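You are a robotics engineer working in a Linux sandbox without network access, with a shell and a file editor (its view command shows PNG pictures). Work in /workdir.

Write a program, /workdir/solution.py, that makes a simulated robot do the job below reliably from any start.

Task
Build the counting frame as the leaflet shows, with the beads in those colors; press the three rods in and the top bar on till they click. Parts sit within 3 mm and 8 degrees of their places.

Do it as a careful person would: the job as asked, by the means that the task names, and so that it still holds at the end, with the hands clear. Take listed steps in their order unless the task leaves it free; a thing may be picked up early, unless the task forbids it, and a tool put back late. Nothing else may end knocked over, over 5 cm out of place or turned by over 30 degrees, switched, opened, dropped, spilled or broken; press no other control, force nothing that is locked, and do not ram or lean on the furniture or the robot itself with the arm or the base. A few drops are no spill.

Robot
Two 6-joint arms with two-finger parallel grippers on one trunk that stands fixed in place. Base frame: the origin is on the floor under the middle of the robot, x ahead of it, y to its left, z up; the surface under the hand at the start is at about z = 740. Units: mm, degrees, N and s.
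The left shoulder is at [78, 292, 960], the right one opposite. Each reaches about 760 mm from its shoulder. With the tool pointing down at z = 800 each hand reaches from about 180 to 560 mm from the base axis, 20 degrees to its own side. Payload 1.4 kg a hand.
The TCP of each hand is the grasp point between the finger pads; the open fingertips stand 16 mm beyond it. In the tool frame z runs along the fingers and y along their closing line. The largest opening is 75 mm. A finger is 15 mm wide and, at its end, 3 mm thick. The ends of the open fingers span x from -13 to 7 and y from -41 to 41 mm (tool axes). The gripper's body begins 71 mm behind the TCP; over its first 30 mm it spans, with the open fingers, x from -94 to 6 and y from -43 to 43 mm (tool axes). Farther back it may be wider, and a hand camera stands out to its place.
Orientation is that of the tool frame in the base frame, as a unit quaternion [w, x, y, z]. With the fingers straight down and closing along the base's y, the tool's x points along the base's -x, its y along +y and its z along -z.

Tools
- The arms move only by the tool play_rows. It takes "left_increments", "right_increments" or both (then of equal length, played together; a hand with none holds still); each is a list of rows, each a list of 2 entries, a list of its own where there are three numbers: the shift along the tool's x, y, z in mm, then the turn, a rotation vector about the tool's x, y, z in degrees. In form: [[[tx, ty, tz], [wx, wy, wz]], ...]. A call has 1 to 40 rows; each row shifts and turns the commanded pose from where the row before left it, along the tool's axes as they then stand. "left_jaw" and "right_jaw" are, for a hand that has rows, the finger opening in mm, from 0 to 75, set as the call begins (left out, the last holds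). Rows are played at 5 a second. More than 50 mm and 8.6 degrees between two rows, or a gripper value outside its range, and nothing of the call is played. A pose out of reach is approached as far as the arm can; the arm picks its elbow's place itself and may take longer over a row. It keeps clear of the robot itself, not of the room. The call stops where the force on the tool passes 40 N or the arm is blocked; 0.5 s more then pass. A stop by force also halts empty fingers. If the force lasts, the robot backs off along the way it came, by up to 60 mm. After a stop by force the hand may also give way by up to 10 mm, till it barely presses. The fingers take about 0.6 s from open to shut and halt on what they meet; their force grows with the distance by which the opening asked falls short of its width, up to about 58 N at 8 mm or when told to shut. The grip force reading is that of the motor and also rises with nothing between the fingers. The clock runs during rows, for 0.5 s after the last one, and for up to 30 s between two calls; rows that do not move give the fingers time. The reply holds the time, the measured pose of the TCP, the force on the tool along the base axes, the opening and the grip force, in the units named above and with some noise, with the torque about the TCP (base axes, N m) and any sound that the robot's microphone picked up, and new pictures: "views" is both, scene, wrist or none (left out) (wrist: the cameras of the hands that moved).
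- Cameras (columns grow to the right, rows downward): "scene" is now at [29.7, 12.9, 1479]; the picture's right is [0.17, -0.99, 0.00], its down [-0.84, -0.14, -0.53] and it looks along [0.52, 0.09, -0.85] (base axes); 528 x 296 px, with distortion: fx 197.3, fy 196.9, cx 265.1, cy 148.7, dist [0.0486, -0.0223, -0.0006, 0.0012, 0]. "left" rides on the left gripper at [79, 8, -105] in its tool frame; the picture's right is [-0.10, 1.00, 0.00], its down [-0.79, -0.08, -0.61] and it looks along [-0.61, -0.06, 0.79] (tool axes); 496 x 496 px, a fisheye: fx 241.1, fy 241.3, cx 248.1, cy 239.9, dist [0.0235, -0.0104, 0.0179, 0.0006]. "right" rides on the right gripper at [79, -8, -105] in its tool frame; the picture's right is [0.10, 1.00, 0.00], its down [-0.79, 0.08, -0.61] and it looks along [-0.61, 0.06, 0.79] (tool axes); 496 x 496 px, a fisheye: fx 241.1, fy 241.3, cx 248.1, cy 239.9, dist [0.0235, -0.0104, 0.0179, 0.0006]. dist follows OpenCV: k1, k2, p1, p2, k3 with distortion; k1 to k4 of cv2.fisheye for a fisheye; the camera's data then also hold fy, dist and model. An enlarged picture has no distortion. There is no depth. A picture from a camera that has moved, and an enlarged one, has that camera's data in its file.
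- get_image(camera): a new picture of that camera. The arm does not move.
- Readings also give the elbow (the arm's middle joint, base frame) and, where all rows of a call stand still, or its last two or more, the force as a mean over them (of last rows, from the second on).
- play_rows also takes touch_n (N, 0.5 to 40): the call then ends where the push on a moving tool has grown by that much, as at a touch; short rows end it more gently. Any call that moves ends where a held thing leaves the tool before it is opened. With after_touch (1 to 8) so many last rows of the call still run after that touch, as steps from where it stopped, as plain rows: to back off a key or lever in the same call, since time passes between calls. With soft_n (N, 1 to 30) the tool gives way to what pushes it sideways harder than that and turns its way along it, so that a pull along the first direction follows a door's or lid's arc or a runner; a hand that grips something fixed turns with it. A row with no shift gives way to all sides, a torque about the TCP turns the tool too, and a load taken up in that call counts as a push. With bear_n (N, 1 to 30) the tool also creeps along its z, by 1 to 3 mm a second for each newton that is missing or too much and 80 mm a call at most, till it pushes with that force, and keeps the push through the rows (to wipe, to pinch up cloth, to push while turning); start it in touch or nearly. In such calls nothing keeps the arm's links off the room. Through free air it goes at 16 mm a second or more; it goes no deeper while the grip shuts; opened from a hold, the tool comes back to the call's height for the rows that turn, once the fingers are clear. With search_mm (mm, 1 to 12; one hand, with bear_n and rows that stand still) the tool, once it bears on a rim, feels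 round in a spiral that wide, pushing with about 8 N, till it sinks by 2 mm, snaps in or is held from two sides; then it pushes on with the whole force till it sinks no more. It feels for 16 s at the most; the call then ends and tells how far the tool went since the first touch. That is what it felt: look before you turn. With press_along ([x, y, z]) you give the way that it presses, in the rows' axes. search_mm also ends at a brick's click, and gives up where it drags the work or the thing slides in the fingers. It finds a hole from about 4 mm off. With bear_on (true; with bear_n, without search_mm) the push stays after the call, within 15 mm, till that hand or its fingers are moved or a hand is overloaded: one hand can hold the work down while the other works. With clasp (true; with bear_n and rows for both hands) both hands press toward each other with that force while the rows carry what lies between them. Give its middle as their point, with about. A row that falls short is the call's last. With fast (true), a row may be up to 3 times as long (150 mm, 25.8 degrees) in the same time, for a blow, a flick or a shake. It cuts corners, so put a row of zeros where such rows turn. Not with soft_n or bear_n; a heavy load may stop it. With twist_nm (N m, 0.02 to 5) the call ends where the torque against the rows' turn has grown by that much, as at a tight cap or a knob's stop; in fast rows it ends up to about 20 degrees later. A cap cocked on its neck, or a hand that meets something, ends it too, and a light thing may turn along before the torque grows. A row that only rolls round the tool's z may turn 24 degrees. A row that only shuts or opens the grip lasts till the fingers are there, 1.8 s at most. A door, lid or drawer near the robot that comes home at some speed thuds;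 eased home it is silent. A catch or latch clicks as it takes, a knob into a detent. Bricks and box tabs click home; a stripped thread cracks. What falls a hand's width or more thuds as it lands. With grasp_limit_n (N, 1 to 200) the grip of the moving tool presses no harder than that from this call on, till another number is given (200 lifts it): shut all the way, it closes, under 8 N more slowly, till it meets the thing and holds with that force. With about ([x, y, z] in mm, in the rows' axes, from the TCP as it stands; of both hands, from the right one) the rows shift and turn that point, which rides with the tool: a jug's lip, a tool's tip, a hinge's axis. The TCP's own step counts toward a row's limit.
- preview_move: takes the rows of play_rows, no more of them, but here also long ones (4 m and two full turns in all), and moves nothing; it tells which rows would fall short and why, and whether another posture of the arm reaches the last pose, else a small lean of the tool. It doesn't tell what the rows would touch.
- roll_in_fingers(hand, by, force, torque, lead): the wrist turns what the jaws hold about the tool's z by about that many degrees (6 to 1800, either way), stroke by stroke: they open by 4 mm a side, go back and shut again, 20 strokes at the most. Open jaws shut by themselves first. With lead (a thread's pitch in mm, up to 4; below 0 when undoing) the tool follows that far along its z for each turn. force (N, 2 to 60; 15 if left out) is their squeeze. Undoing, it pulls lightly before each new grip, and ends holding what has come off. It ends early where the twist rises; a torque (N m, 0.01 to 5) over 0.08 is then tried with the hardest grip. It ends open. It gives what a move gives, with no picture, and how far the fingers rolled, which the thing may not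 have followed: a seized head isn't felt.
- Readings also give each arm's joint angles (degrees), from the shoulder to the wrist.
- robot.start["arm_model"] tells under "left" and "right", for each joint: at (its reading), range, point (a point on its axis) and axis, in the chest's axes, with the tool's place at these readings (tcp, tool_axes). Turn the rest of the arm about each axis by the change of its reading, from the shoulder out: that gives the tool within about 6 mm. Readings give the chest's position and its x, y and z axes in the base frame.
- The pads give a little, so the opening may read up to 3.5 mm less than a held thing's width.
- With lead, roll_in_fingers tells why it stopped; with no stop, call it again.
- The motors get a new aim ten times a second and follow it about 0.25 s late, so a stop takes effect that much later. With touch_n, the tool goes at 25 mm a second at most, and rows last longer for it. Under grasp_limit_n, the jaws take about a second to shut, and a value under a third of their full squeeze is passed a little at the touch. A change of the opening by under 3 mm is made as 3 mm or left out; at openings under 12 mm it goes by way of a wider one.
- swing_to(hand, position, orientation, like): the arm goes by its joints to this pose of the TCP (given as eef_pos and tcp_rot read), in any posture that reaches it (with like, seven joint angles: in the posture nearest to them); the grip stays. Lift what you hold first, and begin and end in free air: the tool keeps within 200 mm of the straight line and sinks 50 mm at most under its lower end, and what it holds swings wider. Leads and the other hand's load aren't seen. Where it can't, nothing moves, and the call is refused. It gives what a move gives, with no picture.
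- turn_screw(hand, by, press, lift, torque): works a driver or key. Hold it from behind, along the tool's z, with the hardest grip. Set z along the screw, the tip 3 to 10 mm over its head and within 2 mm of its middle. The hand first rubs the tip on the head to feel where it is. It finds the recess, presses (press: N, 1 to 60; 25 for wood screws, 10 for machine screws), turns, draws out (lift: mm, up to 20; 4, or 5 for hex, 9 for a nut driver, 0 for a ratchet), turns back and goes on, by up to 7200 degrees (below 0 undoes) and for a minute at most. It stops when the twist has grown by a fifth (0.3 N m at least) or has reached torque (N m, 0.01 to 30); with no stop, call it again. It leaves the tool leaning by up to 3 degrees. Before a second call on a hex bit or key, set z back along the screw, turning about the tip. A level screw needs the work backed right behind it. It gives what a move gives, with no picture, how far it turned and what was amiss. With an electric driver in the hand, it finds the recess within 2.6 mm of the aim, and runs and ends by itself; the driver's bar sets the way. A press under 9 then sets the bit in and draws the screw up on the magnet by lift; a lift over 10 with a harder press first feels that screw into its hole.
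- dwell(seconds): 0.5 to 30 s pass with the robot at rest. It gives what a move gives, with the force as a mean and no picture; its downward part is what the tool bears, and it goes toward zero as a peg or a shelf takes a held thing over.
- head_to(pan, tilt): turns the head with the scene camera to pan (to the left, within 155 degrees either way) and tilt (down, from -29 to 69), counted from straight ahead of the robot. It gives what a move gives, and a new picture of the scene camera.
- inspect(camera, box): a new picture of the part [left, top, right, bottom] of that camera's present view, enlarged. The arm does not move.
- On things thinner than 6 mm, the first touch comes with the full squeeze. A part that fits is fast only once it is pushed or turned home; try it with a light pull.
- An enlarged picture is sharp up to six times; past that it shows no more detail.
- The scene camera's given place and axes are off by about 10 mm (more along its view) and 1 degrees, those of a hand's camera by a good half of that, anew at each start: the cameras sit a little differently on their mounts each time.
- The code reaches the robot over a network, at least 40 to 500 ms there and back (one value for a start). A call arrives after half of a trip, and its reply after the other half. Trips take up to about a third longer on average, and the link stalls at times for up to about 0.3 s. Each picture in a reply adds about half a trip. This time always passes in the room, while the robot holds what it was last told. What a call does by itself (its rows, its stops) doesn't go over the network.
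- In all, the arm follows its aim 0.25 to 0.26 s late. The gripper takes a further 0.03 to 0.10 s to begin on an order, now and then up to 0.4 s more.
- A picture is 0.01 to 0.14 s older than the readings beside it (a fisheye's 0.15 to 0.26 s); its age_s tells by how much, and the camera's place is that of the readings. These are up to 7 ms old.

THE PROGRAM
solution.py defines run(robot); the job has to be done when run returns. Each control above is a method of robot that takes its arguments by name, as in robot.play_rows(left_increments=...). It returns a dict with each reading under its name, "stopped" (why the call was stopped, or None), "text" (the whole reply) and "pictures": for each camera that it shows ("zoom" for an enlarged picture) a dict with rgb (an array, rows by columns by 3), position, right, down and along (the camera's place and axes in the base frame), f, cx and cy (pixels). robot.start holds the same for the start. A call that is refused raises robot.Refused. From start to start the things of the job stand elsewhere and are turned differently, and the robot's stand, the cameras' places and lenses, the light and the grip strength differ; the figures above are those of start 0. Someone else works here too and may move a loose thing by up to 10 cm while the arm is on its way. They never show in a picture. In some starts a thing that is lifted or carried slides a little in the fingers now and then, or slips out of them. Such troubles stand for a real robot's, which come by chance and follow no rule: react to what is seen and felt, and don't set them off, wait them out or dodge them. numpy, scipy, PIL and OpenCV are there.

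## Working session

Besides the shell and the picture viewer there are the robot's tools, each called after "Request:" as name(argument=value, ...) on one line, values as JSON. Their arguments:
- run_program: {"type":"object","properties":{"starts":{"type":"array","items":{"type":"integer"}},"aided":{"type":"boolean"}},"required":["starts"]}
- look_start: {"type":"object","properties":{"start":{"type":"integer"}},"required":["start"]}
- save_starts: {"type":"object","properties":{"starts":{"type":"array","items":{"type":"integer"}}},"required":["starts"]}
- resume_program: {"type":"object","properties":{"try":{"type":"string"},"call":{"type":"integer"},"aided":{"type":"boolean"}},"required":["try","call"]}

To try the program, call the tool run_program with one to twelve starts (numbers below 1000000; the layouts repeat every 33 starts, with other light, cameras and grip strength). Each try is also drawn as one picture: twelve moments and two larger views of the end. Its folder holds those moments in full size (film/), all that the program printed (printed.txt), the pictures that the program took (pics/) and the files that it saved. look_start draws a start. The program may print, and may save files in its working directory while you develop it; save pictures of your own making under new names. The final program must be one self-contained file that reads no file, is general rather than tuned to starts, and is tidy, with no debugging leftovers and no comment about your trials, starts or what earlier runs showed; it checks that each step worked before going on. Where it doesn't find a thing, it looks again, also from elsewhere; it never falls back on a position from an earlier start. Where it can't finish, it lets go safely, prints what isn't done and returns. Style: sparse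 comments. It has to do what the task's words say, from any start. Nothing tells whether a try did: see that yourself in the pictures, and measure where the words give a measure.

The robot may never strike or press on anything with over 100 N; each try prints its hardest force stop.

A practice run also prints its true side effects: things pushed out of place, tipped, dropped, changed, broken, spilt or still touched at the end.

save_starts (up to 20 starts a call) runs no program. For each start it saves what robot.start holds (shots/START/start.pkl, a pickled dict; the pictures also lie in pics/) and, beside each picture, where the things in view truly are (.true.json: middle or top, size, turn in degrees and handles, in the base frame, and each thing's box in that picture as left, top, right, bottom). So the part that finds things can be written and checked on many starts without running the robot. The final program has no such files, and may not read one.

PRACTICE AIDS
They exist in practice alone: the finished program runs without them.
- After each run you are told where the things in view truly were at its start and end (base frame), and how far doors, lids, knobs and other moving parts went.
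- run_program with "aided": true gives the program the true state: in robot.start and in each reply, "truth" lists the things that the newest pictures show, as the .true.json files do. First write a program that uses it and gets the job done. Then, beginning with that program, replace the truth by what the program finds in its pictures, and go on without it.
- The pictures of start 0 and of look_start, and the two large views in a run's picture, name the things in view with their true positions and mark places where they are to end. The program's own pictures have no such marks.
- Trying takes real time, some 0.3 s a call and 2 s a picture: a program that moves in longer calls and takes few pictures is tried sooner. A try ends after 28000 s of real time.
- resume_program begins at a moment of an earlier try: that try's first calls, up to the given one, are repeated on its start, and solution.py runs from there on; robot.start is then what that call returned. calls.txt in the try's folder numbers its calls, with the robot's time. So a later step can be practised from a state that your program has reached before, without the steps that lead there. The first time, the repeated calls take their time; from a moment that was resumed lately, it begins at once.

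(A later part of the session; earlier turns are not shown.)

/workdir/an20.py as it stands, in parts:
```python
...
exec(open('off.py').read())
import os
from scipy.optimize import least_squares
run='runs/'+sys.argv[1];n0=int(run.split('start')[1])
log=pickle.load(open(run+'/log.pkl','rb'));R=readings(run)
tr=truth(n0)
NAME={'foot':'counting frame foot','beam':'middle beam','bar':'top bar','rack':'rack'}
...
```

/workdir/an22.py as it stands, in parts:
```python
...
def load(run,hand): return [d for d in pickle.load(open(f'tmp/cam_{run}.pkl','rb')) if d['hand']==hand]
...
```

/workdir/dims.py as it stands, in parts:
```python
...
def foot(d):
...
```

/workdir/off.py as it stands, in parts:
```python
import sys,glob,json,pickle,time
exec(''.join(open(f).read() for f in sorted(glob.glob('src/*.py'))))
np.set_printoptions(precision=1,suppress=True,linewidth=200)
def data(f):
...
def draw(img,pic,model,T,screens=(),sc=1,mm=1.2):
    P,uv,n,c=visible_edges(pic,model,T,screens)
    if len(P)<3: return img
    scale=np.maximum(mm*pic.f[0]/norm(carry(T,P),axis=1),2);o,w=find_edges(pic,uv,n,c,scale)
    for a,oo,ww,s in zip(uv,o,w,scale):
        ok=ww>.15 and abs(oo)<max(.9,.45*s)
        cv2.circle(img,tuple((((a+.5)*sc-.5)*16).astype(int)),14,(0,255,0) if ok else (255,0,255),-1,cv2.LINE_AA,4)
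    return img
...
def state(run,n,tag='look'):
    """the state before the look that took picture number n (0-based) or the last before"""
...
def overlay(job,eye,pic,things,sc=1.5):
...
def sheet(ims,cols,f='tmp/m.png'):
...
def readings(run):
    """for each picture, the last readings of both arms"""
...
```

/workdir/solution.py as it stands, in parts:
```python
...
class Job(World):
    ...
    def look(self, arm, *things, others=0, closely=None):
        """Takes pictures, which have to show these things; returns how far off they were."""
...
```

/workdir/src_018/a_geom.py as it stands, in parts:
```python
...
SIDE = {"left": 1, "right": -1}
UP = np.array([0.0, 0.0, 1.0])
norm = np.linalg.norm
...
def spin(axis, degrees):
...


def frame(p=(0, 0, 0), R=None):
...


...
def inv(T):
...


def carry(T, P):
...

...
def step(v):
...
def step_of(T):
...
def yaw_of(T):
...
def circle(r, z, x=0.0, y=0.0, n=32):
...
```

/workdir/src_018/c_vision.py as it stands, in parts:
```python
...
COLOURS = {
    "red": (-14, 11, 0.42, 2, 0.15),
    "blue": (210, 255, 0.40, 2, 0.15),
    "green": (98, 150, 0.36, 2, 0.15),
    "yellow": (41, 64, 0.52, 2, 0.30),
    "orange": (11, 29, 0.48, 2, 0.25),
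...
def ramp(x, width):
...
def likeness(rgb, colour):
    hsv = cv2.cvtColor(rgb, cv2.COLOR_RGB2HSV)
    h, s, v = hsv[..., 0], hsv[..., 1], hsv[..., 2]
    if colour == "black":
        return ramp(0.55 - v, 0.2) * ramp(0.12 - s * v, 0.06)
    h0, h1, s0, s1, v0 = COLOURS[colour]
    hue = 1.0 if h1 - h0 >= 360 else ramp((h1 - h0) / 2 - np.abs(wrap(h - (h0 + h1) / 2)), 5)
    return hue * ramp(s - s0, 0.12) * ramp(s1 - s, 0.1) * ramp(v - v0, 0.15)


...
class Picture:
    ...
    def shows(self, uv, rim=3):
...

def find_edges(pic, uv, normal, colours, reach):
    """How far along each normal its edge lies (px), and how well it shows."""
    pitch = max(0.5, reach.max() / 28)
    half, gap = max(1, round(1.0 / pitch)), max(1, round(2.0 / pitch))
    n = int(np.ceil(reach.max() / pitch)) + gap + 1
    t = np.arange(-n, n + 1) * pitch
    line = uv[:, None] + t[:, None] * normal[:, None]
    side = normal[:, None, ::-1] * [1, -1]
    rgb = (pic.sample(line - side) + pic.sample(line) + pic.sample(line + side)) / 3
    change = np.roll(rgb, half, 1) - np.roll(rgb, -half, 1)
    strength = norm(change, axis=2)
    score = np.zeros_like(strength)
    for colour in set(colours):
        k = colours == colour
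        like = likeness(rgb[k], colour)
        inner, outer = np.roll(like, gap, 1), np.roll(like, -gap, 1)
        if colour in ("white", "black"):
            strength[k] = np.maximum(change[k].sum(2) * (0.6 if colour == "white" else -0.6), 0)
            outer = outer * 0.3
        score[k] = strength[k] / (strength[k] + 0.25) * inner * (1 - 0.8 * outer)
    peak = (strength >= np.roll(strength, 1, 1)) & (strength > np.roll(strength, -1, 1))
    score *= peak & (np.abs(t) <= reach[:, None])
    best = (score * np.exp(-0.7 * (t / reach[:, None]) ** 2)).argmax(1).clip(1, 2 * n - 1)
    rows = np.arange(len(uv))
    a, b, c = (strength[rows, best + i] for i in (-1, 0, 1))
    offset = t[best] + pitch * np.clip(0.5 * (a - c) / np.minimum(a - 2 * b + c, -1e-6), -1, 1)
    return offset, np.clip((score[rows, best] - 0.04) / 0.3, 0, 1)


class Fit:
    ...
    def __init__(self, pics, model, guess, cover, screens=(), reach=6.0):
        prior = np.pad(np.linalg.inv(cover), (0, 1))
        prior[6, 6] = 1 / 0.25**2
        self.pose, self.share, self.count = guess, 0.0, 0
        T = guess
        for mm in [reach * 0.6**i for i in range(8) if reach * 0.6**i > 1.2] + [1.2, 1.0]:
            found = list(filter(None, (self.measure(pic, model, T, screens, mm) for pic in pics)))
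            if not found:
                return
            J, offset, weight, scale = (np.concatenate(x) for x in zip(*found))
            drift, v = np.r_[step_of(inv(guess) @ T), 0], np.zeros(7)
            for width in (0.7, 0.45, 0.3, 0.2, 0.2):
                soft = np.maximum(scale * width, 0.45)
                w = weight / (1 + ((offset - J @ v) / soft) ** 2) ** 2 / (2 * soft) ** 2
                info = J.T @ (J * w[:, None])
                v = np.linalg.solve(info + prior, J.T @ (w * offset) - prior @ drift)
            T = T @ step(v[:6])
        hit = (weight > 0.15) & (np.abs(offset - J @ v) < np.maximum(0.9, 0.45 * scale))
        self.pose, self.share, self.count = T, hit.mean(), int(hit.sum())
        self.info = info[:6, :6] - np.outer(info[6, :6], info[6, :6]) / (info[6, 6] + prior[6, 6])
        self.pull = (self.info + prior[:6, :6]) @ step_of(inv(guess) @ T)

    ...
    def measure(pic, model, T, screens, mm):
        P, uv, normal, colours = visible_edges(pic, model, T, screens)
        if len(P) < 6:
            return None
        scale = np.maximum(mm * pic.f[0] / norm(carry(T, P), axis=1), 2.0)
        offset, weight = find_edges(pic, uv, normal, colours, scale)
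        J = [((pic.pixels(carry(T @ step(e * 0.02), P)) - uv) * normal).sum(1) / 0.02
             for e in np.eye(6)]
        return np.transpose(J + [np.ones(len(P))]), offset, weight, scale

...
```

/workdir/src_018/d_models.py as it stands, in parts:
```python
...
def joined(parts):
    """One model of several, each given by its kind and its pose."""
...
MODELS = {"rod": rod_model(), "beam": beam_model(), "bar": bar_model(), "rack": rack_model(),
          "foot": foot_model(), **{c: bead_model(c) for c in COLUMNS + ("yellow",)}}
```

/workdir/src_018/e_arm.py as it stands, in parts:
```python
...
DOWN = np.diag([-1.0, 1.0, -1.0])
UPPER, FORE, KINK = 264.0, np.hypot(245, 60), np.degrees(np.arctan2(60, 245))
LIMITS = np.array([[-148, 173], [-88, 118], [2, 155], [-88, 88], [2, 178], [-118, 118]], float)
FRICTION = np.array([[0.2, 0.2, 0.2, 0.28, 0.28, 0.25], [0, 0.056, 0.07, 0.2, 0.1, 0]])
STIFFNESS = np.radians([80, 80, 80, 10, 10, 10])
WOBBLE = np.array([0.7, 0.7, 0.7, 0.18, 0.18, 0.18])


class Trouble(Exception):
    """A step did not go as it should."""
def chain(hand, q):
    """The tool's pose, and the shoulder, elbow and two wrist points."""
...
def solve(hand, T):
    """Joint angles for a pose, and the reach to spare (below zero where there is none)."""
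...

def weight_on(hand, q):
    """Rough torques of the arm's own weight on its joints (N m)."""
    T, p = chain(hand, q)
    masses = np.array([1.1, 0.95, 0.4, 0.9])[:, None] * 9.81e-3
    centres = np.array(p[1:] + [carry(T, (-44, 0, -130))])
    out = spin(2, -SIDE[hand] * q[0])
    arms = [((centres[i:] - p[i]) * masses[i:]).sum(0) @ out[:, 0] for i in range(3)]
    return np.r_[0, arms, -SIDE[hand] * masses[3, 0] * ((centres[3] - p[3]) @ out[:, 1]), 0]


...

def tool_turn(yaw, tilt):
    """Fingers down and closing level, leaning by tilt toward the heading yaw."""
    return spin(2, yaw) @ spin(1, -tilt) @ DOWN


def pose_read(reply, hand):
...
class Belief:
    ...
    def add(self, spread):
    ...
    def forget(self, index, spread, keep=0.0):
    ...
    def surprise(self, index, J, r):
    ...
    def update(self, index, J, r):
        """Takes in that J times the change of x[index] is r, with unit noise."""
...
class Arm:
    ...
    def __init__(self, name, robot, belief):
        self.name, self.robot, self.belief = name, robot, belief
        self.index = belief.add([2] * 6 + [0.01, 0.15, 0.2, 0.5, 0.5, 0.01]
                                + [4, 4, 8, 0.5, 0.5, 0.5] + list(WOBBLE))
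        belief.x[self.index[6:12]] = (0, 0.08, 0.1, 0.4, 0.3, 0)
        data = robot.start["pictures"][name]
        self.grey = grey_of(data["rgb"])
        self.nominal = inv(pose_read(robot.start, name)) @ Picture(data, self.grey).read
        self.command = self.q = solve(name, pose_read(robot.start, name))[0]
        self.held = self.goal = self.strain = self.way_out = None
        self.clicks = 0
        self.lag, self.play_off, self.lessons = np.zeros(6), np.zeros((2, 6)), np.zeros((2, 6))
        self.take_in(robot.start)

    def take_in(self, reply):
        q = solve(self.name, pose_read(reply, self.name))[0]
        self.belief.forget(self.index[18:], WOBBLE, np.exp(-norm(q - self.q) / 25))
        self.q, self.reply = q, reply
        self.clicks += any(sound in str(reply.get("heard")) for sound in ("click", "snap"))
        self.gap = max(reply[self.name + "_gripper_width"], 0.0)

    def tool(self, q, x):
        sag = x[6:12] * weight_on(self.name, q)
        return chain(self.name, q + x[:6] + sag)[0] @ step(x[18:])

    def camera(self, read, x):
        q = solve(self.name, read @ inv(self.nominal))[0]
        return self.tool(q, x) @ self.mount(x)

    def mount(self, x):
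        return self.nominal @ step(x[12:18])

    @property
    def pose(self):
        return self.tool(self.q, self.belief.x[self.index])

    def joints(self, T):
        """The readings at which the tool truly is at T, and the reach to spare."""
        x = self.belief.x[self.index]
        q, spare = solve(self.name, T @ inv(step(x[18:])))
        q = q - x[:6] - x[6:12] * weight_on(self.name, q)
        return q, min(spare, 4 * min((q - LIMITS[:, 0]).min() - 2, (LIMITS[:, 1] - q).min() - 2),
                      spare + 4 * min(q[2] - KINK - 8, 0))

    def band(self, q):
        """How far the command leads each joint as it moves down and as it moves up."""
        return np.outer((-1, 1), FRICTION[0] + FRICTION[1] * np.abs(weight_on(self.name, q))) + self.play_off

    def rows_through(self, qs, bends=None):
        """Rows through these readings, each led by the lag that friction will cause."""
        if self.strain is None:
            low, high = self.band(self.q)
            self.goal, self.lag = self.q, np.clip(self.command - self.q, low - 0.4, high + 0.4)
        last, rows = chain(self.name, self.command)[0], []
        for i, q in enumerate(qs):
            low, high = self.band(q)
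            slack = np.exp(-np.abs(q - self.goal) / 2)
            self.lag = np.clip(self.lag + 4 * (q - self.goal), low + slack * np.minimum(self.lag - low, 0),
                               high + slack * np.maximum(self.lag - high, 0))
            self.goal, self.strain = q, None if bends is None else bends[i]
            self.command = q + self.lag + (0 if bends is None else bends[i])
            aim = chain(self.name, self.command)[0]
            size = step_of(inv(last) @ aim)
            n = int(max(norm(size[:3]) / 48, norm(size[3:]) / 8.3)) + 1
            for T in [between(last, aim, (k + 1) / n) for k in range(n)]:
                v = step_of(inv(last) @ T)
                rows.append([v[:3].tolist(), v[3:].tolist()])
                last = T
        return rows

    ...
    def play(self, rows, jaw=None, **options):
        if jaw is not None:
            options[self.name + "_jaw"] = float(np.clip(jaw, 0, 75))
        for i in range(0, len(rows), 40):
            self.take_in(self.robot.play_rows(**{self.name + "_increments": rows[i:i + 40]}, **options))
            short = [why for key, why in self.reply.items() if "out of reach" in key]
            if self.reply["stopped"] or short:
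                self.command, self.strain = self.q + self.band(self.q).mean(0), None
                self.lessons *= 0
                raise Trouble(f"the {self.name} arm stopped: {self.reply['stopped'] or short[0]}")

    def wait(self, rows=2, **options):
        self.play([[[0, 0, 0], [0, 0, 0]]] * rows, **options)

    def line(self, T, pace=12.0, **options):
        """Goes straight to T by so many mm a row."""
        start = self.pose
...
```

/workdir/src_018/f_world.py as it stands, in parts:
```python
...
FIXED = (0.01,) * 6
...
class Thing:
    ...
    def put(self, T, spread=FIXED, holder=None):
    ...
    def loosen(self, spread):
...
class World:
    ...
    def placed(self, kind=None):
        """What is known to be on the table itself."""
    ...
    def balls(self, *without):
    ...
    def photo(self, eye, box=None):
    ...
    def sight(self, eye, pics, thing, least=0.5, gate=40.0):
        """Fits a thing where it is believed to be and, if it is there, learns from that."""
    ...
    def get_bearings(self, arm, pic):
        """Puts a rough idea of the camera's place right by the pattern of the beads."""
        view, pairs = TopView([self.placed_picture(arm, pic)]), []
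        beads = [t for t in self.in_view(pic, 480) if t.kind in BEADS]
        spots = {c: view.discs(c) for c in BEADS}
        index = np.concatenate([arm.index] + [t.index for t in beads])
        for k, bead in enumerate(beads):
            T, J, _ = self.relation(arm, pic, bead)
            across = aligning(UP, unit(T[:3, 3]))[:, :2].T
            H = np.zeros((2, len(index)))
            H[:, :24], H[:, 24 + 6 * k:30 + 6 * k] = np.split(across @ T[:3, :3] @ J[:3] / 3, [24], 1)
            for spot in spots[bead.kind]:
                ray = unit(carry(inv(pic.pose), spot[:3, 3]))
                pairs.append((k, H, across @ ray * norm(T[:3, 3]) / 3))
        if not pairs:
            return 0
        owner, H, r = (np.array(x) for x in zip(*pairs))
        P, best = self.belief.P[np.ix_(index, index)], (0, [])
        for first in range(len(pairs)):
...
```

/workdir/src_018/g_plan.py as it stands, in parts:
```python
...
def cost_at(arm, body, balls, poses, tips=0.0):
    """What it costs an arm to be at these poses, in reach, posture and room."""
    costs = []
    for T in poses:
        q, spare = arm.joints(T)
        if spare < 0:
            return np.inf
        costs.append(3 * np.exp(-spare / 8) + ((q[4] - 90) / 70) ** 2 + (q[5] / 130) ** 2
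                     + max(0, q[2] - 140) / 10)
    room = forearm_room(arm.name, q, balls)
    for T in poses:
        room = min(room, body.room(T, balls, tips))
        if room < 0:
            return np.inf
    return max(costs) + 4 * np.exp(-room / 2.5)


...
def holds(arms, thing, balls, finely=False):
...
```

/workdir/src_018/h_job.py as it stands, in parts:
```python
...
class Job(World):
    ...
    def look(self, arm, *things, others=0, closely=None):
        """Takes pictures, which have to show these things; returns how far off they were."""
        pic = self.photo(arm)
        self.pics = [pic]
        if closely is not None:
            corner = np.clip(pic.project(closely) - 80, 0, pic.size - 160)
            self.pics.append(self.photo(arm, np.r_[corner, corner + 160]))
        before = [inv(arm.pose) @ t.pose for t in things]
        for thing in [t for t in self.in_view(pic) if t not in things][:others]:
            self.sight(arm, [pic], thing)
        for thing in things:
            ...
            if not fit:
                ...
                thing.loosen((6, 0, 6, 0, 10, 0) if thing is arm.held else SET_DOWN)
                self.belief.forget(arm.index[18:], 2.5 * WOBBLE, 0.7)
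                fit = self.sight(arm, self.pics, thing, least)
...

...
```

```bash
cd /workdir && python - <<'EOF'
s=open('src/e_arm.py').read()
s=s.replace('''FRICTION = np.array([[0.2, 0.2, 0.2, 0.28, 0.28, 0.25], [0, 0.056, 0.07, 0.2, 0.1, 0]])
''','''FRICTION = np.array([[0.2, 0.2, 0.2, 0.28, 0.28, 0.25], [0, 0.056, 0.07, 0.2, 0.1, 0]])
BACKLASH = np.array([0.19, 0.08, 0.05, 0.06, 0.08, 0.12])
''')
s=s.replace('''WOBBLE = np.array([0.7, 0.7, 0.7, 0.18, 0.18, 0.18])
''','''
# an arm's unknowns: joint offsets, sag under its weight, seat of its base and camera, and the rest
OFFSETS, SAG, BASE, MOUNT, REST = (slice(i, i + 6) for i in range(0, 30, 6))
WOBBLE = np.array([0.7, 0.7, 0.7, 0.18, 0.18, 0.18])
ERROR_MEAN = np.r_[0, 0.4, 0.4, 0, 0, 0, 0, 0.05, -0.06, 0.6, 1.5, 0, 0, 0, -2, 0, -1.1, 0, np.zeros(12)]
ERROR_SPREAD = np.r_[1.5, 0.6, 0.8, 3.5, 2.5, 3, 0.01, 0.04, 0.1, 0.25, 0.5, 0.01,
                     18, 7, 5, 0.3, 0.4, 1.8, 4, 4, 8, 0.5, 0.5, 0.5, WOBBLE]
MOST_MISREAD = 9.0
''')
a=s.index('def weight_on');b=s.index('def tool_turn')
s=s[:a]+'''def mechanics(hand, q, about=(0, 0, 0)):
    """A point of the tool, its motion for a degree of each joint, and the torques of the arm's weight."""
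    T, p = chain(hand, q)
    s, point = SIDE[hand], carry(T, about)
    out = spin(2, -s * q[0])
    axes = np.array([-s * UP, *[out[:, 1]] * 3, s * out @ spin(1, q[1:4].sum() - 180)[:, 0], -s * T[:3, 2]])
    levers = np.cross(axes, point - np.array([(60, 300 * s, 960), *p, p[3]]))
    masses = np.array([1.1, 0.95, 0.4, 0.9])[:, None] * 9.81e-3
    centres = np.array(p[1:] + [carry(T, (-44, 0, -130))])
    pitching = [((centres[i:] - p[i]) * masses[i:]).sum(0) @ out[:, 0] for i in range(3)]
    rolling = -s * masses[3, 0] * ((centres[3] - p[3]) @ out[:, 1])
    return point, np.hstack([np.radians(levers), axes]).T, np.array([0, *pitching, rolling, 0])


def misreading(hand, q, x):
    """How far the joints truly stand from their readings."""
    point, J, weight = mechanics(hand, q)
    shift, twist = np.split(x[BASE], 2)
    motion = np.r_[shift + np.cross(np.radians(twist), point - (60, 300 * SIDE[hand], 960)), twist]
    seated = np.linalg.solve(J.T @ J + 1e-4 * np.eye(6), J.T @ motion)
    return x[OFFSETS] + x[SAG] * weight + seated / max(1, np.abs(seated).max() / MOST_MISREAD)


def bending(hand, q, force, about):
    """How far past q the joints must aim for a point of the tool to push with this force."""
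    return np.degrees(mechanics(hand, q, about)[1][:3].T @ force) / 1000 / STIFFNESS


'''+s[b:]
a=s.index('        self.index = belief.add([2] * 6');b=s.index('        data = robot.start["pictures"][name]')
s=s[:a]+'''        self.index = belief.add(ERROR_SPREAD)
        belief.x[self.index] = ERROR_MEAN
        self.expect_true_ahead()
'''+s[b:]
s=s.replace('''        self.lag, self.play_off, self.lessons = np.zeros(6), np.zeros((2, 6)), np.zeros((2, 6))
        self.take_in(robot.start)
''','''        self.lag, self.slack, self.trail = np.zeros(6), np.zeros(6), []
        self.play_off, self.lessons = np.zeros((2, 2, 6))
        self.take_in(robot.start)

    def expect_true_ahead(self):
        """The readings of the TCP are nearly true straight ahead of the shoulder."""
        for reach, z in ((300, 800), (440, 880)):
            T = frame((reach, 300 * SIDE[self.name], z), DOWN)
            q, x = solve(self.name, T)[0], self.belief.x[self.index]
            J = [(self.tool(q, x + 0.01 * e) - self.tool(q, x))[:3, 3] / 0.01 for e in np.eye(len(x))]
            self.belief.update(self.index, np.transpose(J) / 2, (T - self.tool(q, x))[:3, 3] / 2)
''')
a=s.index('    def take_in');b=s.index('    def rows_through')
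s=s[:a]+'''    def take_in(self, reply):
        """Takes the readings, less the backlash that the way here has taken up."""
        q = solve(self.name, pose_read(reply, self.name))[0]
        trail = np.array([self.q + self.slack] + (self.trail or [q]))
        trail += np.outer(np.linspace(0, 1, len(trail)), q - trail[-1])
        for change in np.diff(trail, axis=0):
            self.slack = np.clip(self.slack + change, -BACKLASH, BACKLASH)
        self.belief.forget(self.index[REST], WOBBLE, np.exp(-norm(q - self.slack - self.q) / 25))
        self.q, self.reply, self.trail = q - self.slack, reply, []
        self.gap = max(reply[self.name + "_gripper_width"], 0.0)

    def tool(self, q, x):
        return chain(self.name, q + misreading(self.name, q, x))[0] @ step(x[REST])

    def camera(self, read, x):
        q = solve(self.name, read @ inv(self.nominal))[0] - self.slack
        return self.tool(q, x) @ self.mount(x)

    def mount(self, x):
        return self.nominal @ step(x[MOUNT])

    @property
    def pose(self):
        return self.tool(self.q, self.belief.x[self.index])

    def joints(self, T, rounds=4):
        """The readings at which the tool truly is at T, and the reach to spare."""
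        x = self.belief.x[self.index]
        true, spare = solve(self.name, T @ inv(step(x[REST])))
        q = true
        for _ in range(rounds if spare > -10 else 0):
            q = true - misreading(self.name, np.maximum(q, (-180, -180, KINK + 4, -180, 4, -180)), x)
        return q, min(spare, 4 * min((q - LIMITS[:, 0]).min() - 2, (LIMITS[:, 1] - q).min() - 2),
                      spare + 4 * min(min(q[2], true[2]) - KINK - 8, 0))

    def band(self, q):
        """How far the command leads each joint as it moves down and as it moves up."""
        width = BACKLASH + FRICTION[0] + FRICTION[1] * np.abs(mechanics(self.name, q)[2])
        return np.outer((-1, 1), width) + self.play_off

'''+s[b:]
s=s.replace('''            self.command = q + self.lag + (0 if bends is None else bends[i])
''','''            self.command = q + self.lag + (0 if bends is None else bends[i])
            self.trail.append(q)
''')
a=s.index('        for i in range(0, len(rows), 40):');b=s.index('    def wait(')
s=s[:a]+'''        for i in range(0, len(rows), 40):
            reply = self.robot.play_rows(**{self.name + "_increments": rows[i:i + 40]}, **options)
            self.clicks += any(sound in str(reply.get("heard")) for sound in ("click", "snap"))
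            why = reply["stopped"] or next((v for key, v in reply.items() if "out of reach" in key), None)
            if why:
                self.trail = []
                self.take_in(reply)
                self.command, self.strain = self.q + self.band(self.q).mean(0), None
                self.lessons *= 0
                raise Trouble(f"the {self.name} arm stopped: {why}")
        self.take_in(reply)

'''+s[b:]
open('src/e_arm.py','w').write(s)
s=open('src/f_world.py').read()
s=s.replace("H[:, :24], H[:, 24 + 6 * k:30 + 6 * k] = np.split(across @ T[:3, :3] @ J[:3] / 3, [24], 1)","H[:, :n], H[:, n + 6 * k:n + 6 * k + 6] = np.split(across @ T[:3, :3] @ J[:3] / 3, [n], 1)")
s=s.replace("index = np.concatenate([arm.index] + [t.index for t in beads])","index, n = np.concatenate([arm.index] + [t.index for t in beads]), len(arm.index)")
open('src/f_world.py','w').write(s)
s=open('src/h_job.py').read()
s=s.replace("arm.index[18:]","arm.index[REST]")
open('src/h_job.py','w').write(s)
s=open('src/g_plan.py').read()
s=s.replace("""    for T in poses:
        q, spare = arm.joints(T)
        if spare < 0:""","""    for T in poses:
        q, spare = arm.joints(T, 2)
        if spare < 0:""")
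open('src/g_plan.py','w').write(s)
EOF
grep -n "weight_on\|18:\]" src/*.py
cat > an32.py <<'EOF'
# sequential prediction test of the EKF on the calibration experiment
exec(open('off.py').read())
class S: pass
for name in sys.argv[1:]:
    run='runs/'+name;log=pickle.load(open(run+'/log.pkl','rb'))
    rb=S();rb.start=dict(log[0][2]);fs=sorted(glob.glob(run+'/pics/*.png'));rb.start['pictures']={f[:-4].split('_')[-1]:data(f) for f in fs[:3]}
    w=World(rb)
    for arm in w.arms:
        out=[]
        for d in [d for d in pickle.load(open(f'tmp/cam_{name}.pkl','rb')) if d['hand']==arm.name and d['count']>100]:
            z=np.zeros(6)
            for a in np.diff(np.array(d['hist']),axis=0): z=np.clip(z+a,-.5,.5)
            arm.slack=2*z*BACKLASH;w.belief.forget(arm.index[REST],WOBBLE)
            read=chain(arm.name,d['q'])[0]@arm.nominal;x=w.belief.x[arm.index]
            f=lambda x:inv(arm.camera(read,x))@d['O'];T=f(x)
            J=np.transpose([step_of(inv(T)@f(x+.01*e))/.01 for e in np.eye(30)]);r=step_of(inv(T)@d['pose'])
            W=np.linalg.inv(np.linalg.cholesky(np.linalg.inv(d['info']+1e-3*np.eye(6))*max(1,d['count']/60)+np.diag([.5,.5,.5,.1,.1,.1])**2))
            out.append(f"{norm(r[:3]):.0f}/{w.belief.surprise(arm.index,W@J,W@r):.0f}");w.belief.update(arm.index,W@J,W@r)
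        print(name[4:],arm.name,*out[:26])
        T=frame((506,83*SIDE[arm.name],960),tool_turn(-26*SIDE[arm.name],20));q,sp=arm.joints(T);print('   inv',q,round(sp),step_of(inv(T)@arm.tool(q,w.belief.x[arm.index])))
t=time.time()
for _ in range(200): arm.joints(T,2)
print((time.time()-t)*5,'ms')
EOF
python an32.py 020_start3 020_start5 020_start1
```

```text
start3 left 39/6 6/2 15/22 4/3 8/8 2/3 4/11 3/2 2/7 3/4 3/7 0/0 3/4 1/1 4/11 1/3 3/5 5/10 1/0 1/2 3/9 3/5 2/2 5/13 1/1 1/11
   inv [27.  39.4 54.4 59.6 91.2 -0. ] 19 [-0.  0.  0. -0. -0. -0.]
start3 right 20/4 1/1 8/2 1/1 1/1 1/1 2/1 2/1 1/0 1/1 1/0 1/1 2/2 4/6 2/1 1/1 1/1 1/0 1/1 0/0 0/0 1/1 1/0 1/0 1/2 2/2
   inv [25.4 49.6 38.3 73.7 88.7 -3.5] 19 [ 0. -0.  0.  0.  0. -0.]
start5 left 11/1 1/1 4/1 1/2 2/1 0/0 1/1 2/2 0/0 3/4 1/1 1/1 2/2 1/1 1/1 0/0 1/1 1/1 1/1 0/0 2/2 1/1 1/2 1/2 1/1 1/0
   inv [25.6 45.3 45.4 68.8 89.3  1.6] 19 [-0.  0.  0. -0.  0. -0.]
start5 right 32/8 4/2 7/8 6/6 1/0 2/3 2/3 3/5 5/9 1/0 3/3 2/1 1/0 1/1 1/1 3/5 1/1 1/0 2/2 1/2 1/2 0/0 1/1 2/1 1/1 1/1
   inv [25.5 40.1 53.5 61.7 87.4  4.3] 19 [-0.  0. -0.  0.  0. -0.]
start1 left 10/1 2/1 1/1 4/2 2/1 1/1 1/1 1/0 1/1 1/1 0/2 2/2 1/1 0/0 4/8 1/2 1/1 2/3 1/1 2/3 1/1 2/3 0/1 2/2 2/4 1/2
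   inv [25.9 46.1 43.7 69.5 89.4 -2.5] 19 [ 0. -0.  0.  0.  0.  0.]
start1 right 17/5 5/2 1/1 1/1 2/2 1/2 3/3 1/1 1/0 1/1 1/2 1/1 1/1 2/2 1/2 1/1 1/0 0/0 0/1 0/1 0/0 2/2 1/1 1/0 1/1 1/4
   inv [26.3 48.3 40.3 72.  91.7  0.3] 19 [ 0.  0.  0. -0.  0. -0.]
0.3732335567474365 ms
```

```bash
cd /workdir && python - <<'EOF'
s=open('off.py').read()
s=s.replace("exec(''.join(open(f).read() for f in sorted(glob.glob('src/*.py'))))","""import os
_fs=sorted(glob.glob('src/*.py'))
if os.environ.get('OLD'):
    exec(open('runs/'+os.environ['OLD']+'/solution.py').read());_fs=[f for f in _fs if f[4] in os.environ.get('NEW','')]
exec(''.join(open(f).read() for f in _fs))""")
open('off.py','w').write(s)
EOF
cat > v2.py <<'EOF'
# v2.py sc run:n ... : overlay after a look (zoom only with z)
exec(open('off.py').read())
ims=[];sc=float(sys.argv[1])
for a in sys.argv[2:]:
    run,n=a.split(':')[:2];job,(args,kw)=state('runs/'+run,int(n)-1);arm=args[0]
    try: job.look(*args,**kw)
    except Trouble as e: print(e)
    for pic in job.pics[a.endswith('z'):]: ims.append(overlay(job,arm,pic,set(list(args[1:])),sc*496/pic.size[0]))
    print(a,job.robot.n,arm.name,[t.kind for t in args[1:]],arm.q,arm.pose[:3,3])
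sheet(ims,2)
EOF
OLD=019_start5 python v2.py 1.3 019_start5:107 019_start2:94
```

```text
retry green p107 the green part is not where it was
019_start5:107 107 right ['green', 'foot'] [ 29.4  37.6  70.   37.6 106.5  33.9] [527.2 -77.3 923. ]
retry foot p94 the foot part is not where it was
019_start2:94 94 right ['green', 'foot'] [ 26.3  48.4  48.7  80.5  81.3 -57.3] [478.2 -96.6 922.2]
```

View /workdir/tmp/m.png

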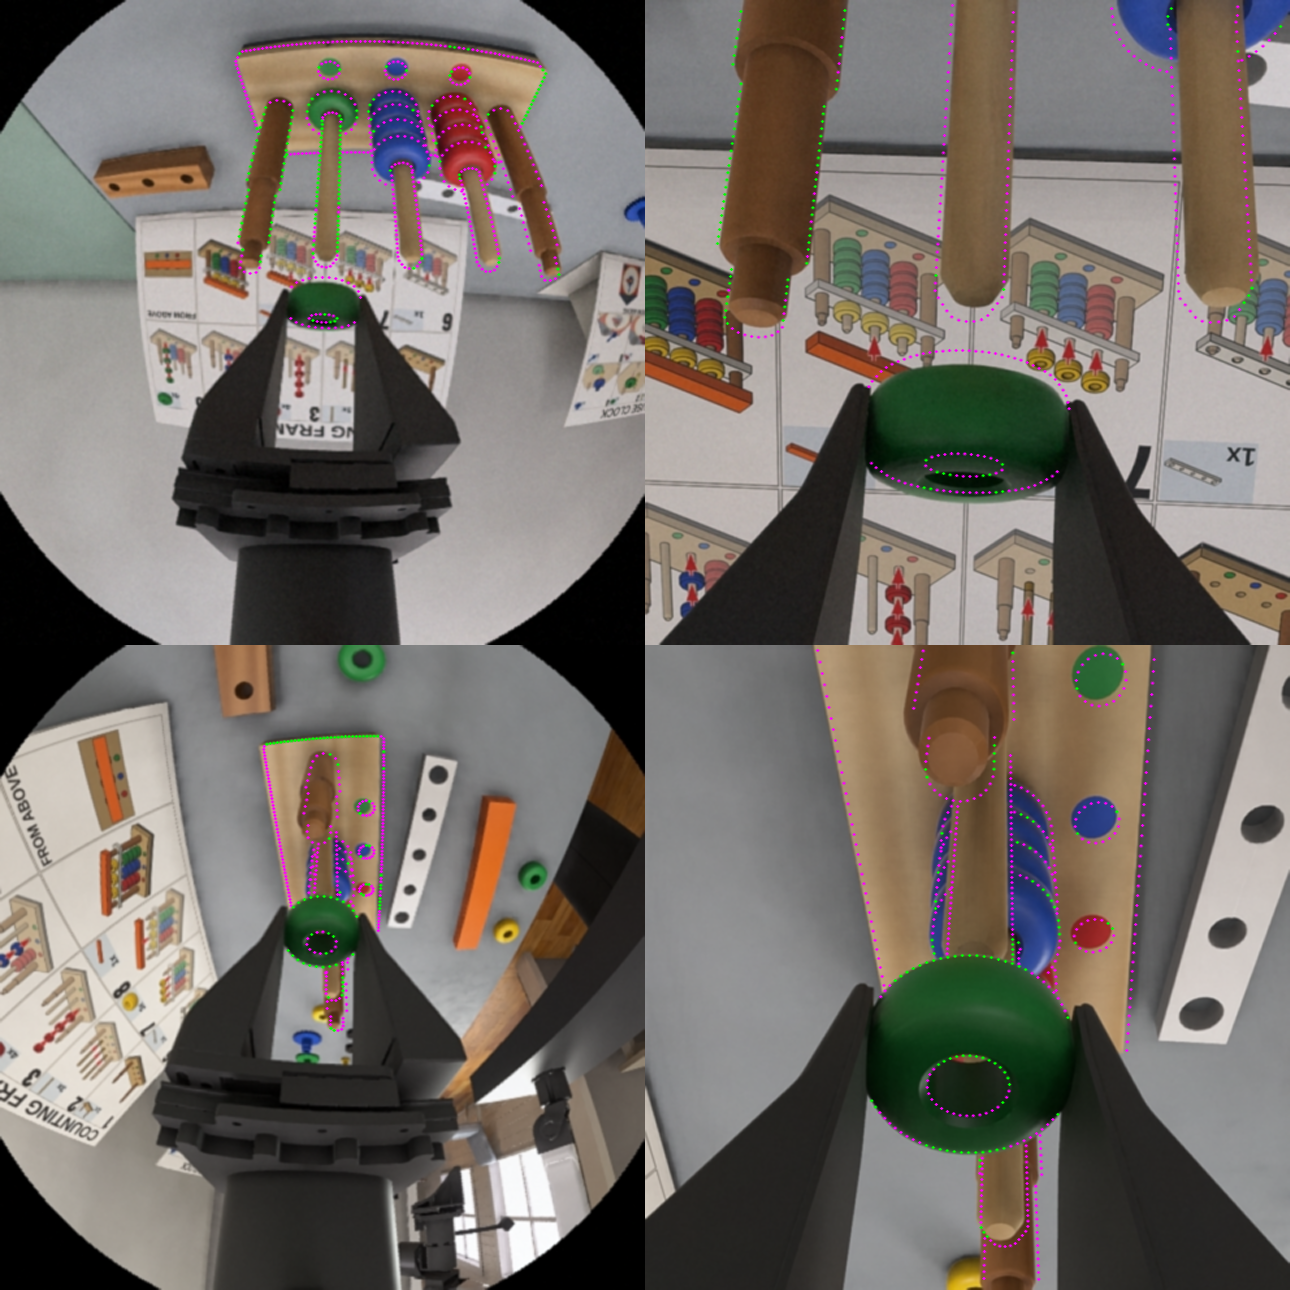

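```bash
cd /workdir && cat > bench.py <<'EOF'
exec(open('off.py').read())
import collections
out=collections.defaultdict(list)
for run in sys.argv[1:]:
  for f in sorted(glob.glob(f'runs/{run}/st/*look.pkl')):
    n=int(f.split('/')[-1][1:4]);job,(args,kw)=state('runs/'+run,n);arm=args[0]
    pics=[job.photo(arm)]+([job.photo(arm,(0,0,1,1))] if kw.get('closely') is not None else [])
    for t in args[1:]:
        if t.kind=='foot': t.put(t.own,FIXED) if 0 else None
        t.model=joined([(t.kind,np.eye(4))]+[(p.kind,p.base) for p in t.parts]) if t.parts else MODELS[t.kind]
        fit=job.sight(arm,pics,t,0,1e9)
        out[('held ' if t is arm.held else '')+t.shape].append((round(100*fit.share) if fit else 0,n))
for k,v in out.items(): v=sorted(v);print(k,len(v),'median',v[len(v)//2][0],'low',*[f'{a}@{b}' for a,b in v[:7]])
EOF
OLD=019_start5 python bench.py 019_start5 > tmp/a.txt & OLD=019_start5 python bench.py 019_start2 > tmp/b.txt; wait; cat tmp/a.txt tmp/b.txt
python - <<'EOF'
s=open('/workdir/src/c_vision.py').read()
s=s.replace('''    "red": (-14, 11, 0.42, 2, 0.15),
    "blue": (210, 255, 0.40, 2, 0.15),
    "green": (98, 150, 0.36, 2, 0.15),
    "yellow": (41, 64, 0.52, 2, 0.30),''','''    "red": (-14, 11, 0.42, 2, 0.09),
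    "blue": (210, 255, 0.40, 2, 0.09),
    "green": (98, 155, 0.36, 2, 0.07),
    "yellow": (41, 64, 0.52, 2, 0.22),''')
s=s.replace("ramp(v - v0, 0.15)","ramp(v - v0, min(v0, 0.15))")
s=s.replace('''    """How far along each normal its edge lies (px), and how well it shows."""''','''    """How far along each normal its edge lies (px), how well it shows, and whether it could."""''')
s=s.replace('''    score = np.zeros_like(strength)
''','''    score, blind = np.zeros_like(strength), rgb[:, n].max(1) < 0.12
''')
s=s.replace('''        if colour in ("white", "black"):
''','''        blind[k] |= np.minimum(inner, outer)[:, n] > 0.5
        if colour in ("white", "black"):
''')
s=s.replace("    return offset, np.clip((score[rows, best] - 0.04) / 0.3, 0, 1)\n","    return offset, np.clip((score[rows, best] - 0.04) / 0.3, 0, 1), blind\n")
s=s.replace("J, offset, weight, scale = (np.concatenate","J, offset, weight, blind, scale = (np.concatenate")
s=s.replace("        self.pose, self.share, self.count = T, hit.mean(), int(hit.sum())\n","        self.pose, self.count = T, int(hit.sum())\n        self.share = self.count / np.where(blind & ~hit, 0.35, 1).sum()\n")
s=s.replace("        offset, weight = find_edges(pic, uv, normal, colours, scale)\n","")
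s=s.replace("np.ones(len(P))]), offset, weight, scale","np.ones(len(P))]), *find_edges(pic, uv, normal, colours, scale), scale")
open('/workdir/src/c_vision.py','w').write(s)
s=open('/workdir/off.py').read()
s=s.replace("o,w=find_edges(pic,uv,n,c,scale)","o,w=find_edges(pic,uv,n,c,scale)[:2]")
open('/workdir/off.py','w').write(s)
EOF
export NEW=cd; OLD=019_start5 python bench.py 019_start5 > tmp/a.txt & OLD=019_start5 python bench.py 019_start2 > tmp/b.txt; wait; cat tmp/a.txt tmp/b.txt
```

```text
rack 4 median 95 low 90@15 90@16 95@22 96@26
held rod 5 median 87 low 84@27 85@17 87@29 88@19 89@23
foot 47 median 85 low 6@58 66@127 66@135 69@118 70@79 70@102 71@95
bead 20 median 91 low 0@66 0@82 83@51 83@130 84@57 86@67 87@83
held bead 27 median 54 low 37@93 38@105 39@89 40@91 44@98 44@100 45@75
rack 4 median 96 low 94@16 94@20 96@15 97@24
held rod 3 median 84 low 84@17 84@25 88@21
foot 56 median 80 low 49@92 54@133 57@140 61@147 62@145 66@122 67@115
bead 18 median 95 low 59@48 67@55 81@47 82@56 82@117 88@75 93@105
held bead 31 median 62 low 46@41 46@43 46@120 50@78 51@39 51@118 53@69
beam 1 median 100 low 100@124
held beam 1 median 80 low 80@125
bar 1 median 99 low 99@149
held bar 1 median 99 low 99@150
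rack 4 median 97 low 92@16 93@15 97@22 97@26
held rod 5 median 88 low 84@27 86@17 88@29 90@19 91@23
foot 47 median 89 low 8@58 69@127 70@135 72@102 72@118 74@79 75@95
bead 20 median 96 low 0@66 33@82 89@51 90@130 92@57 93@67 94@56
held bead 27 median 60 low 42@105 47@89 50@84 50@93 50@100 50@116 51@75
rack 4 median 97 low 96@16 96@20 97@15 97@24
held rod 3 median 86 low 85@17 86@25 89@21
foot 56 median 86 low 53@92 62@133 64@140 67@147 69@145 70@115 71@122
bead 18 median 98 low 70@55 72@48 82@56 90@117 93@47 97@63 97@105
held bead 31 median 69 low 50@120 56@41 57@43 57@118 59@78 60@69 62@39
beam 1 median 100 low 100@124
held beam 1 median 83 low 83@125
bar 1 median 99 low 99@149
held bar 1 median 99 low 99@150
```

```bash
cd /workdir && NEW=cd OLD=019_start5 python v2.py 1.1 019_start5:106:z 019_start5:90:z 019_start5:85:z 019_start2:121:z 019_start2:42:z 019_start2:134:z
```

```text
gr42 019_start5:106:z 107 right ['green', 'foot'] [ 29.4  37.6  70.   37.6 106.5  33.9] [528.2 -77.7 924.1]
bl47 d4 019_start5:90:z 91 right ['blue', 'foot'] [31.9 48.8 48.4 52.6 99.7 28.7] [521.7 -33.2 923.7]
019_start5:85:z 86 left ['blue', 'foot'] [ 39.7  54.3  42.1  51.9 116.3  39.6] [522.4 -42.  928.1]
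019_start2:121:z 122 right ['green', 'foot'] [ 13.   37.5  75.3  60.7  44.4 -76.7] [ 477.7 -103.4  914.1]
019_start2:42:z 43 left ['red', 'foot'] [ 31.3  42.3  64.3  52.8  59.8 -48.8] [469.5  -7.9 914.5]
fo62 019_start2:134:z 135 right ['foot'] [ 45.6  19.9 108.   17.6 118.3  31.3] [410.1 -14.3 903.2]
```

View /workdir/tmp/m.png

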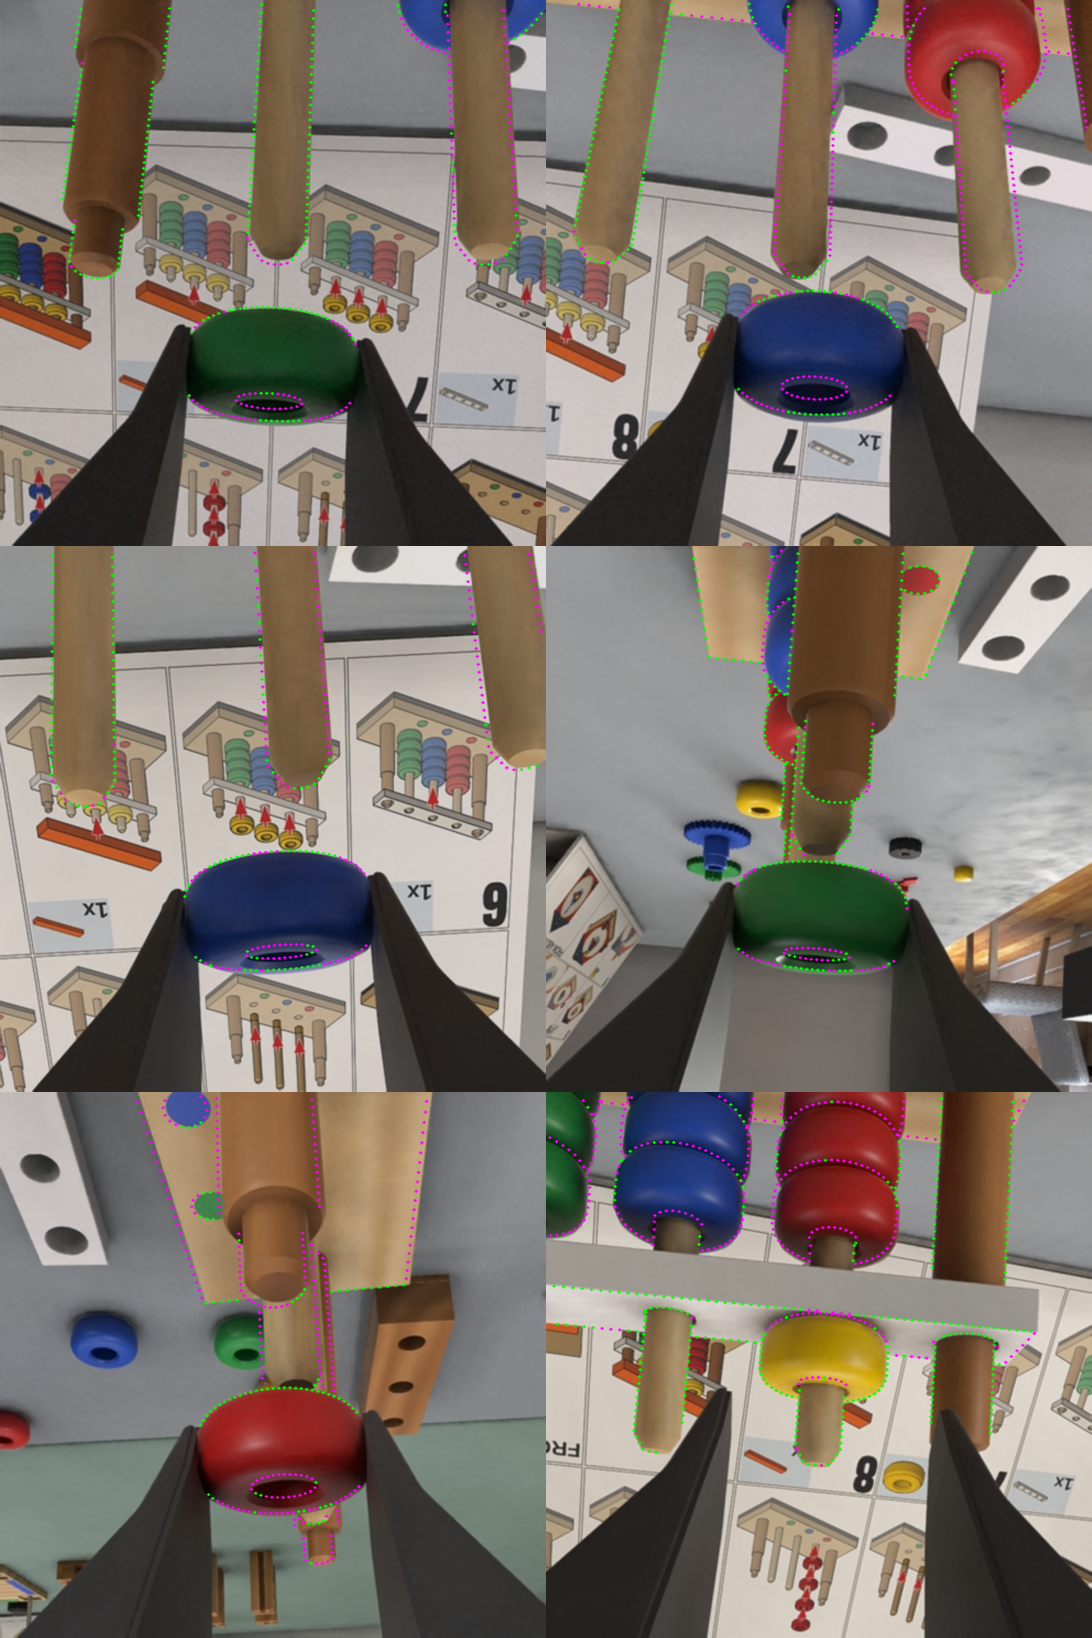

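```bash
cd /workdir && python - <<'EOF'
s=open('/workdir/src/c_vision.py').read()
s=s.replace("def find_edges(pic, uv, normal, colours, reach):","def find_edges(pic, uv, normal, colours, reach, rim):")
s=s.replace('''    half, gap = max(1, round(1.0 / pitch)), max(1, round(2.0 / pitch))
    n = int(np.ceil(reach.max() / pitch)) + gap + 1
''','''    half, gap, deep = (max(1, round(px / pitch)) for px in (1.0, 2.0, max(rim, 2.0)))
    n = int(np.ceil(reach.max() / pitch)) + deep + 1
''')
s=s.replace("        inner, outer = np.roll(like, gap, 1), np.roll(like, -gap, 1)\n","        inner, outer = np.maximum(np.roll(like, gap, 1), 0.7 * np.roll(like, deep, 1)), np.roll(like, -gap, 1)\n")
s=s.replace('''        scale = np.maximum(mm * pic.f[0] / norm(carry(T, P), axis=1), 2.0)
''','''        per_mm = pic.f[0] / norm(carry(T, P), axis=1)
        scale = np.maximum(mm * per_mm, 2.0)
''')
s=s.replace("*find_edges(pic, uv, normal, colours, scale), scale","*find_edges(pic, uv, normal, colours, scale, per_mm.mean()), scale")
open('/workdir/src/c_vision.py','w').write(s)
s=open('/workdir/off.py').read()
s=s.replace("o,w=find_edges(pic,uv,n,c,scale)[:2]","o,w=find_edges(pic,uv,n,c,scale,scale.mean()/mm)[:2]")
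open('/workdir/off.py','w').write(s)
s=open('/workdir/bench.py').read()
s=s.replace("        fit=job.sight","        if t is arm.held and t.shape=='bead' and os.environ.get('L'): t.loosen((0,0,0,0,4,0))\n        fit=job.sight")
open('/workdir/bench.py','w').write(s)
EOF
export NEW=cd; OLD=019_start5 python bench.py 019_start5 > tmp/a.txt & L=1 OLD=019_start5 python bench.py 019_start5 > tmp/b.txt; wait; cat tmp/a.txt; grep "held bead" tmp/b.txt
cat > t1.py <<'EOF'
exec(open('off.py').read())
job,(args,kw)=state('runs/019_start5',999,'fetch')
beam=job.placed('beam')[0];print(beam.pose[:3,3],yaw_of(beam.pose),job.foot.pose[:3,3],yaw_of(job.foot.pose))
print([(t.kind,t.pose[:2,3].round().tolist()) for t in job.placed()])
img=np.full((700,1100,3),255,np.uint8)
px=lambda p:(int((500-p[1])*1.1),int((850-p[0])*1.0))
for b in sorted(job.balls(),key=lambda b:b[2]): cv2.circle(img,px(b),int(b[3]),(int(255-min(b[2]-740,255)),120,int(min(b[2]-740,255))),-1)
cv2.imwrite('tmp/m.png',img)
print(len(holds(job.arms,beam,job.balls(beam))))
EOF
OLD=019_start5 python t1.py
```

```text
rack 4 median 97 low 92@16 93@15 97@22 97@26
held rod 5 median 88 low 84@27 86@17 88@29 91@19 91@23
foot 47 median 89 low 8@58 75@127 75@135 77@79 77@102 78@118 79@86
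bead 20 median 96 low 0@66 33@82 89@51 90@130 92@57 93@67 94@56
held bead 27 median 64 low 54@89 55@116 56@105 59@91 59@93 61@98 61@123
held bead 27 median 65 low 53@89 56@105 56@116 57@133 59@91 59@93 59@98
[640.6  81.2 745.7] 83.14449720886105 [528.  -36.6 740.6] -86.08479089654816
[('foot', [528.0, -37.0]), ('rack', [603.0, -260.0]), ('beam', [641.0, 81.0]), ('bar', [382.0, -59.0]), ('yellow', [440.0, 122.0]), ('yellow', [321.0, 97.0]), ('yellow', [332.0, -156.0])]
0
```

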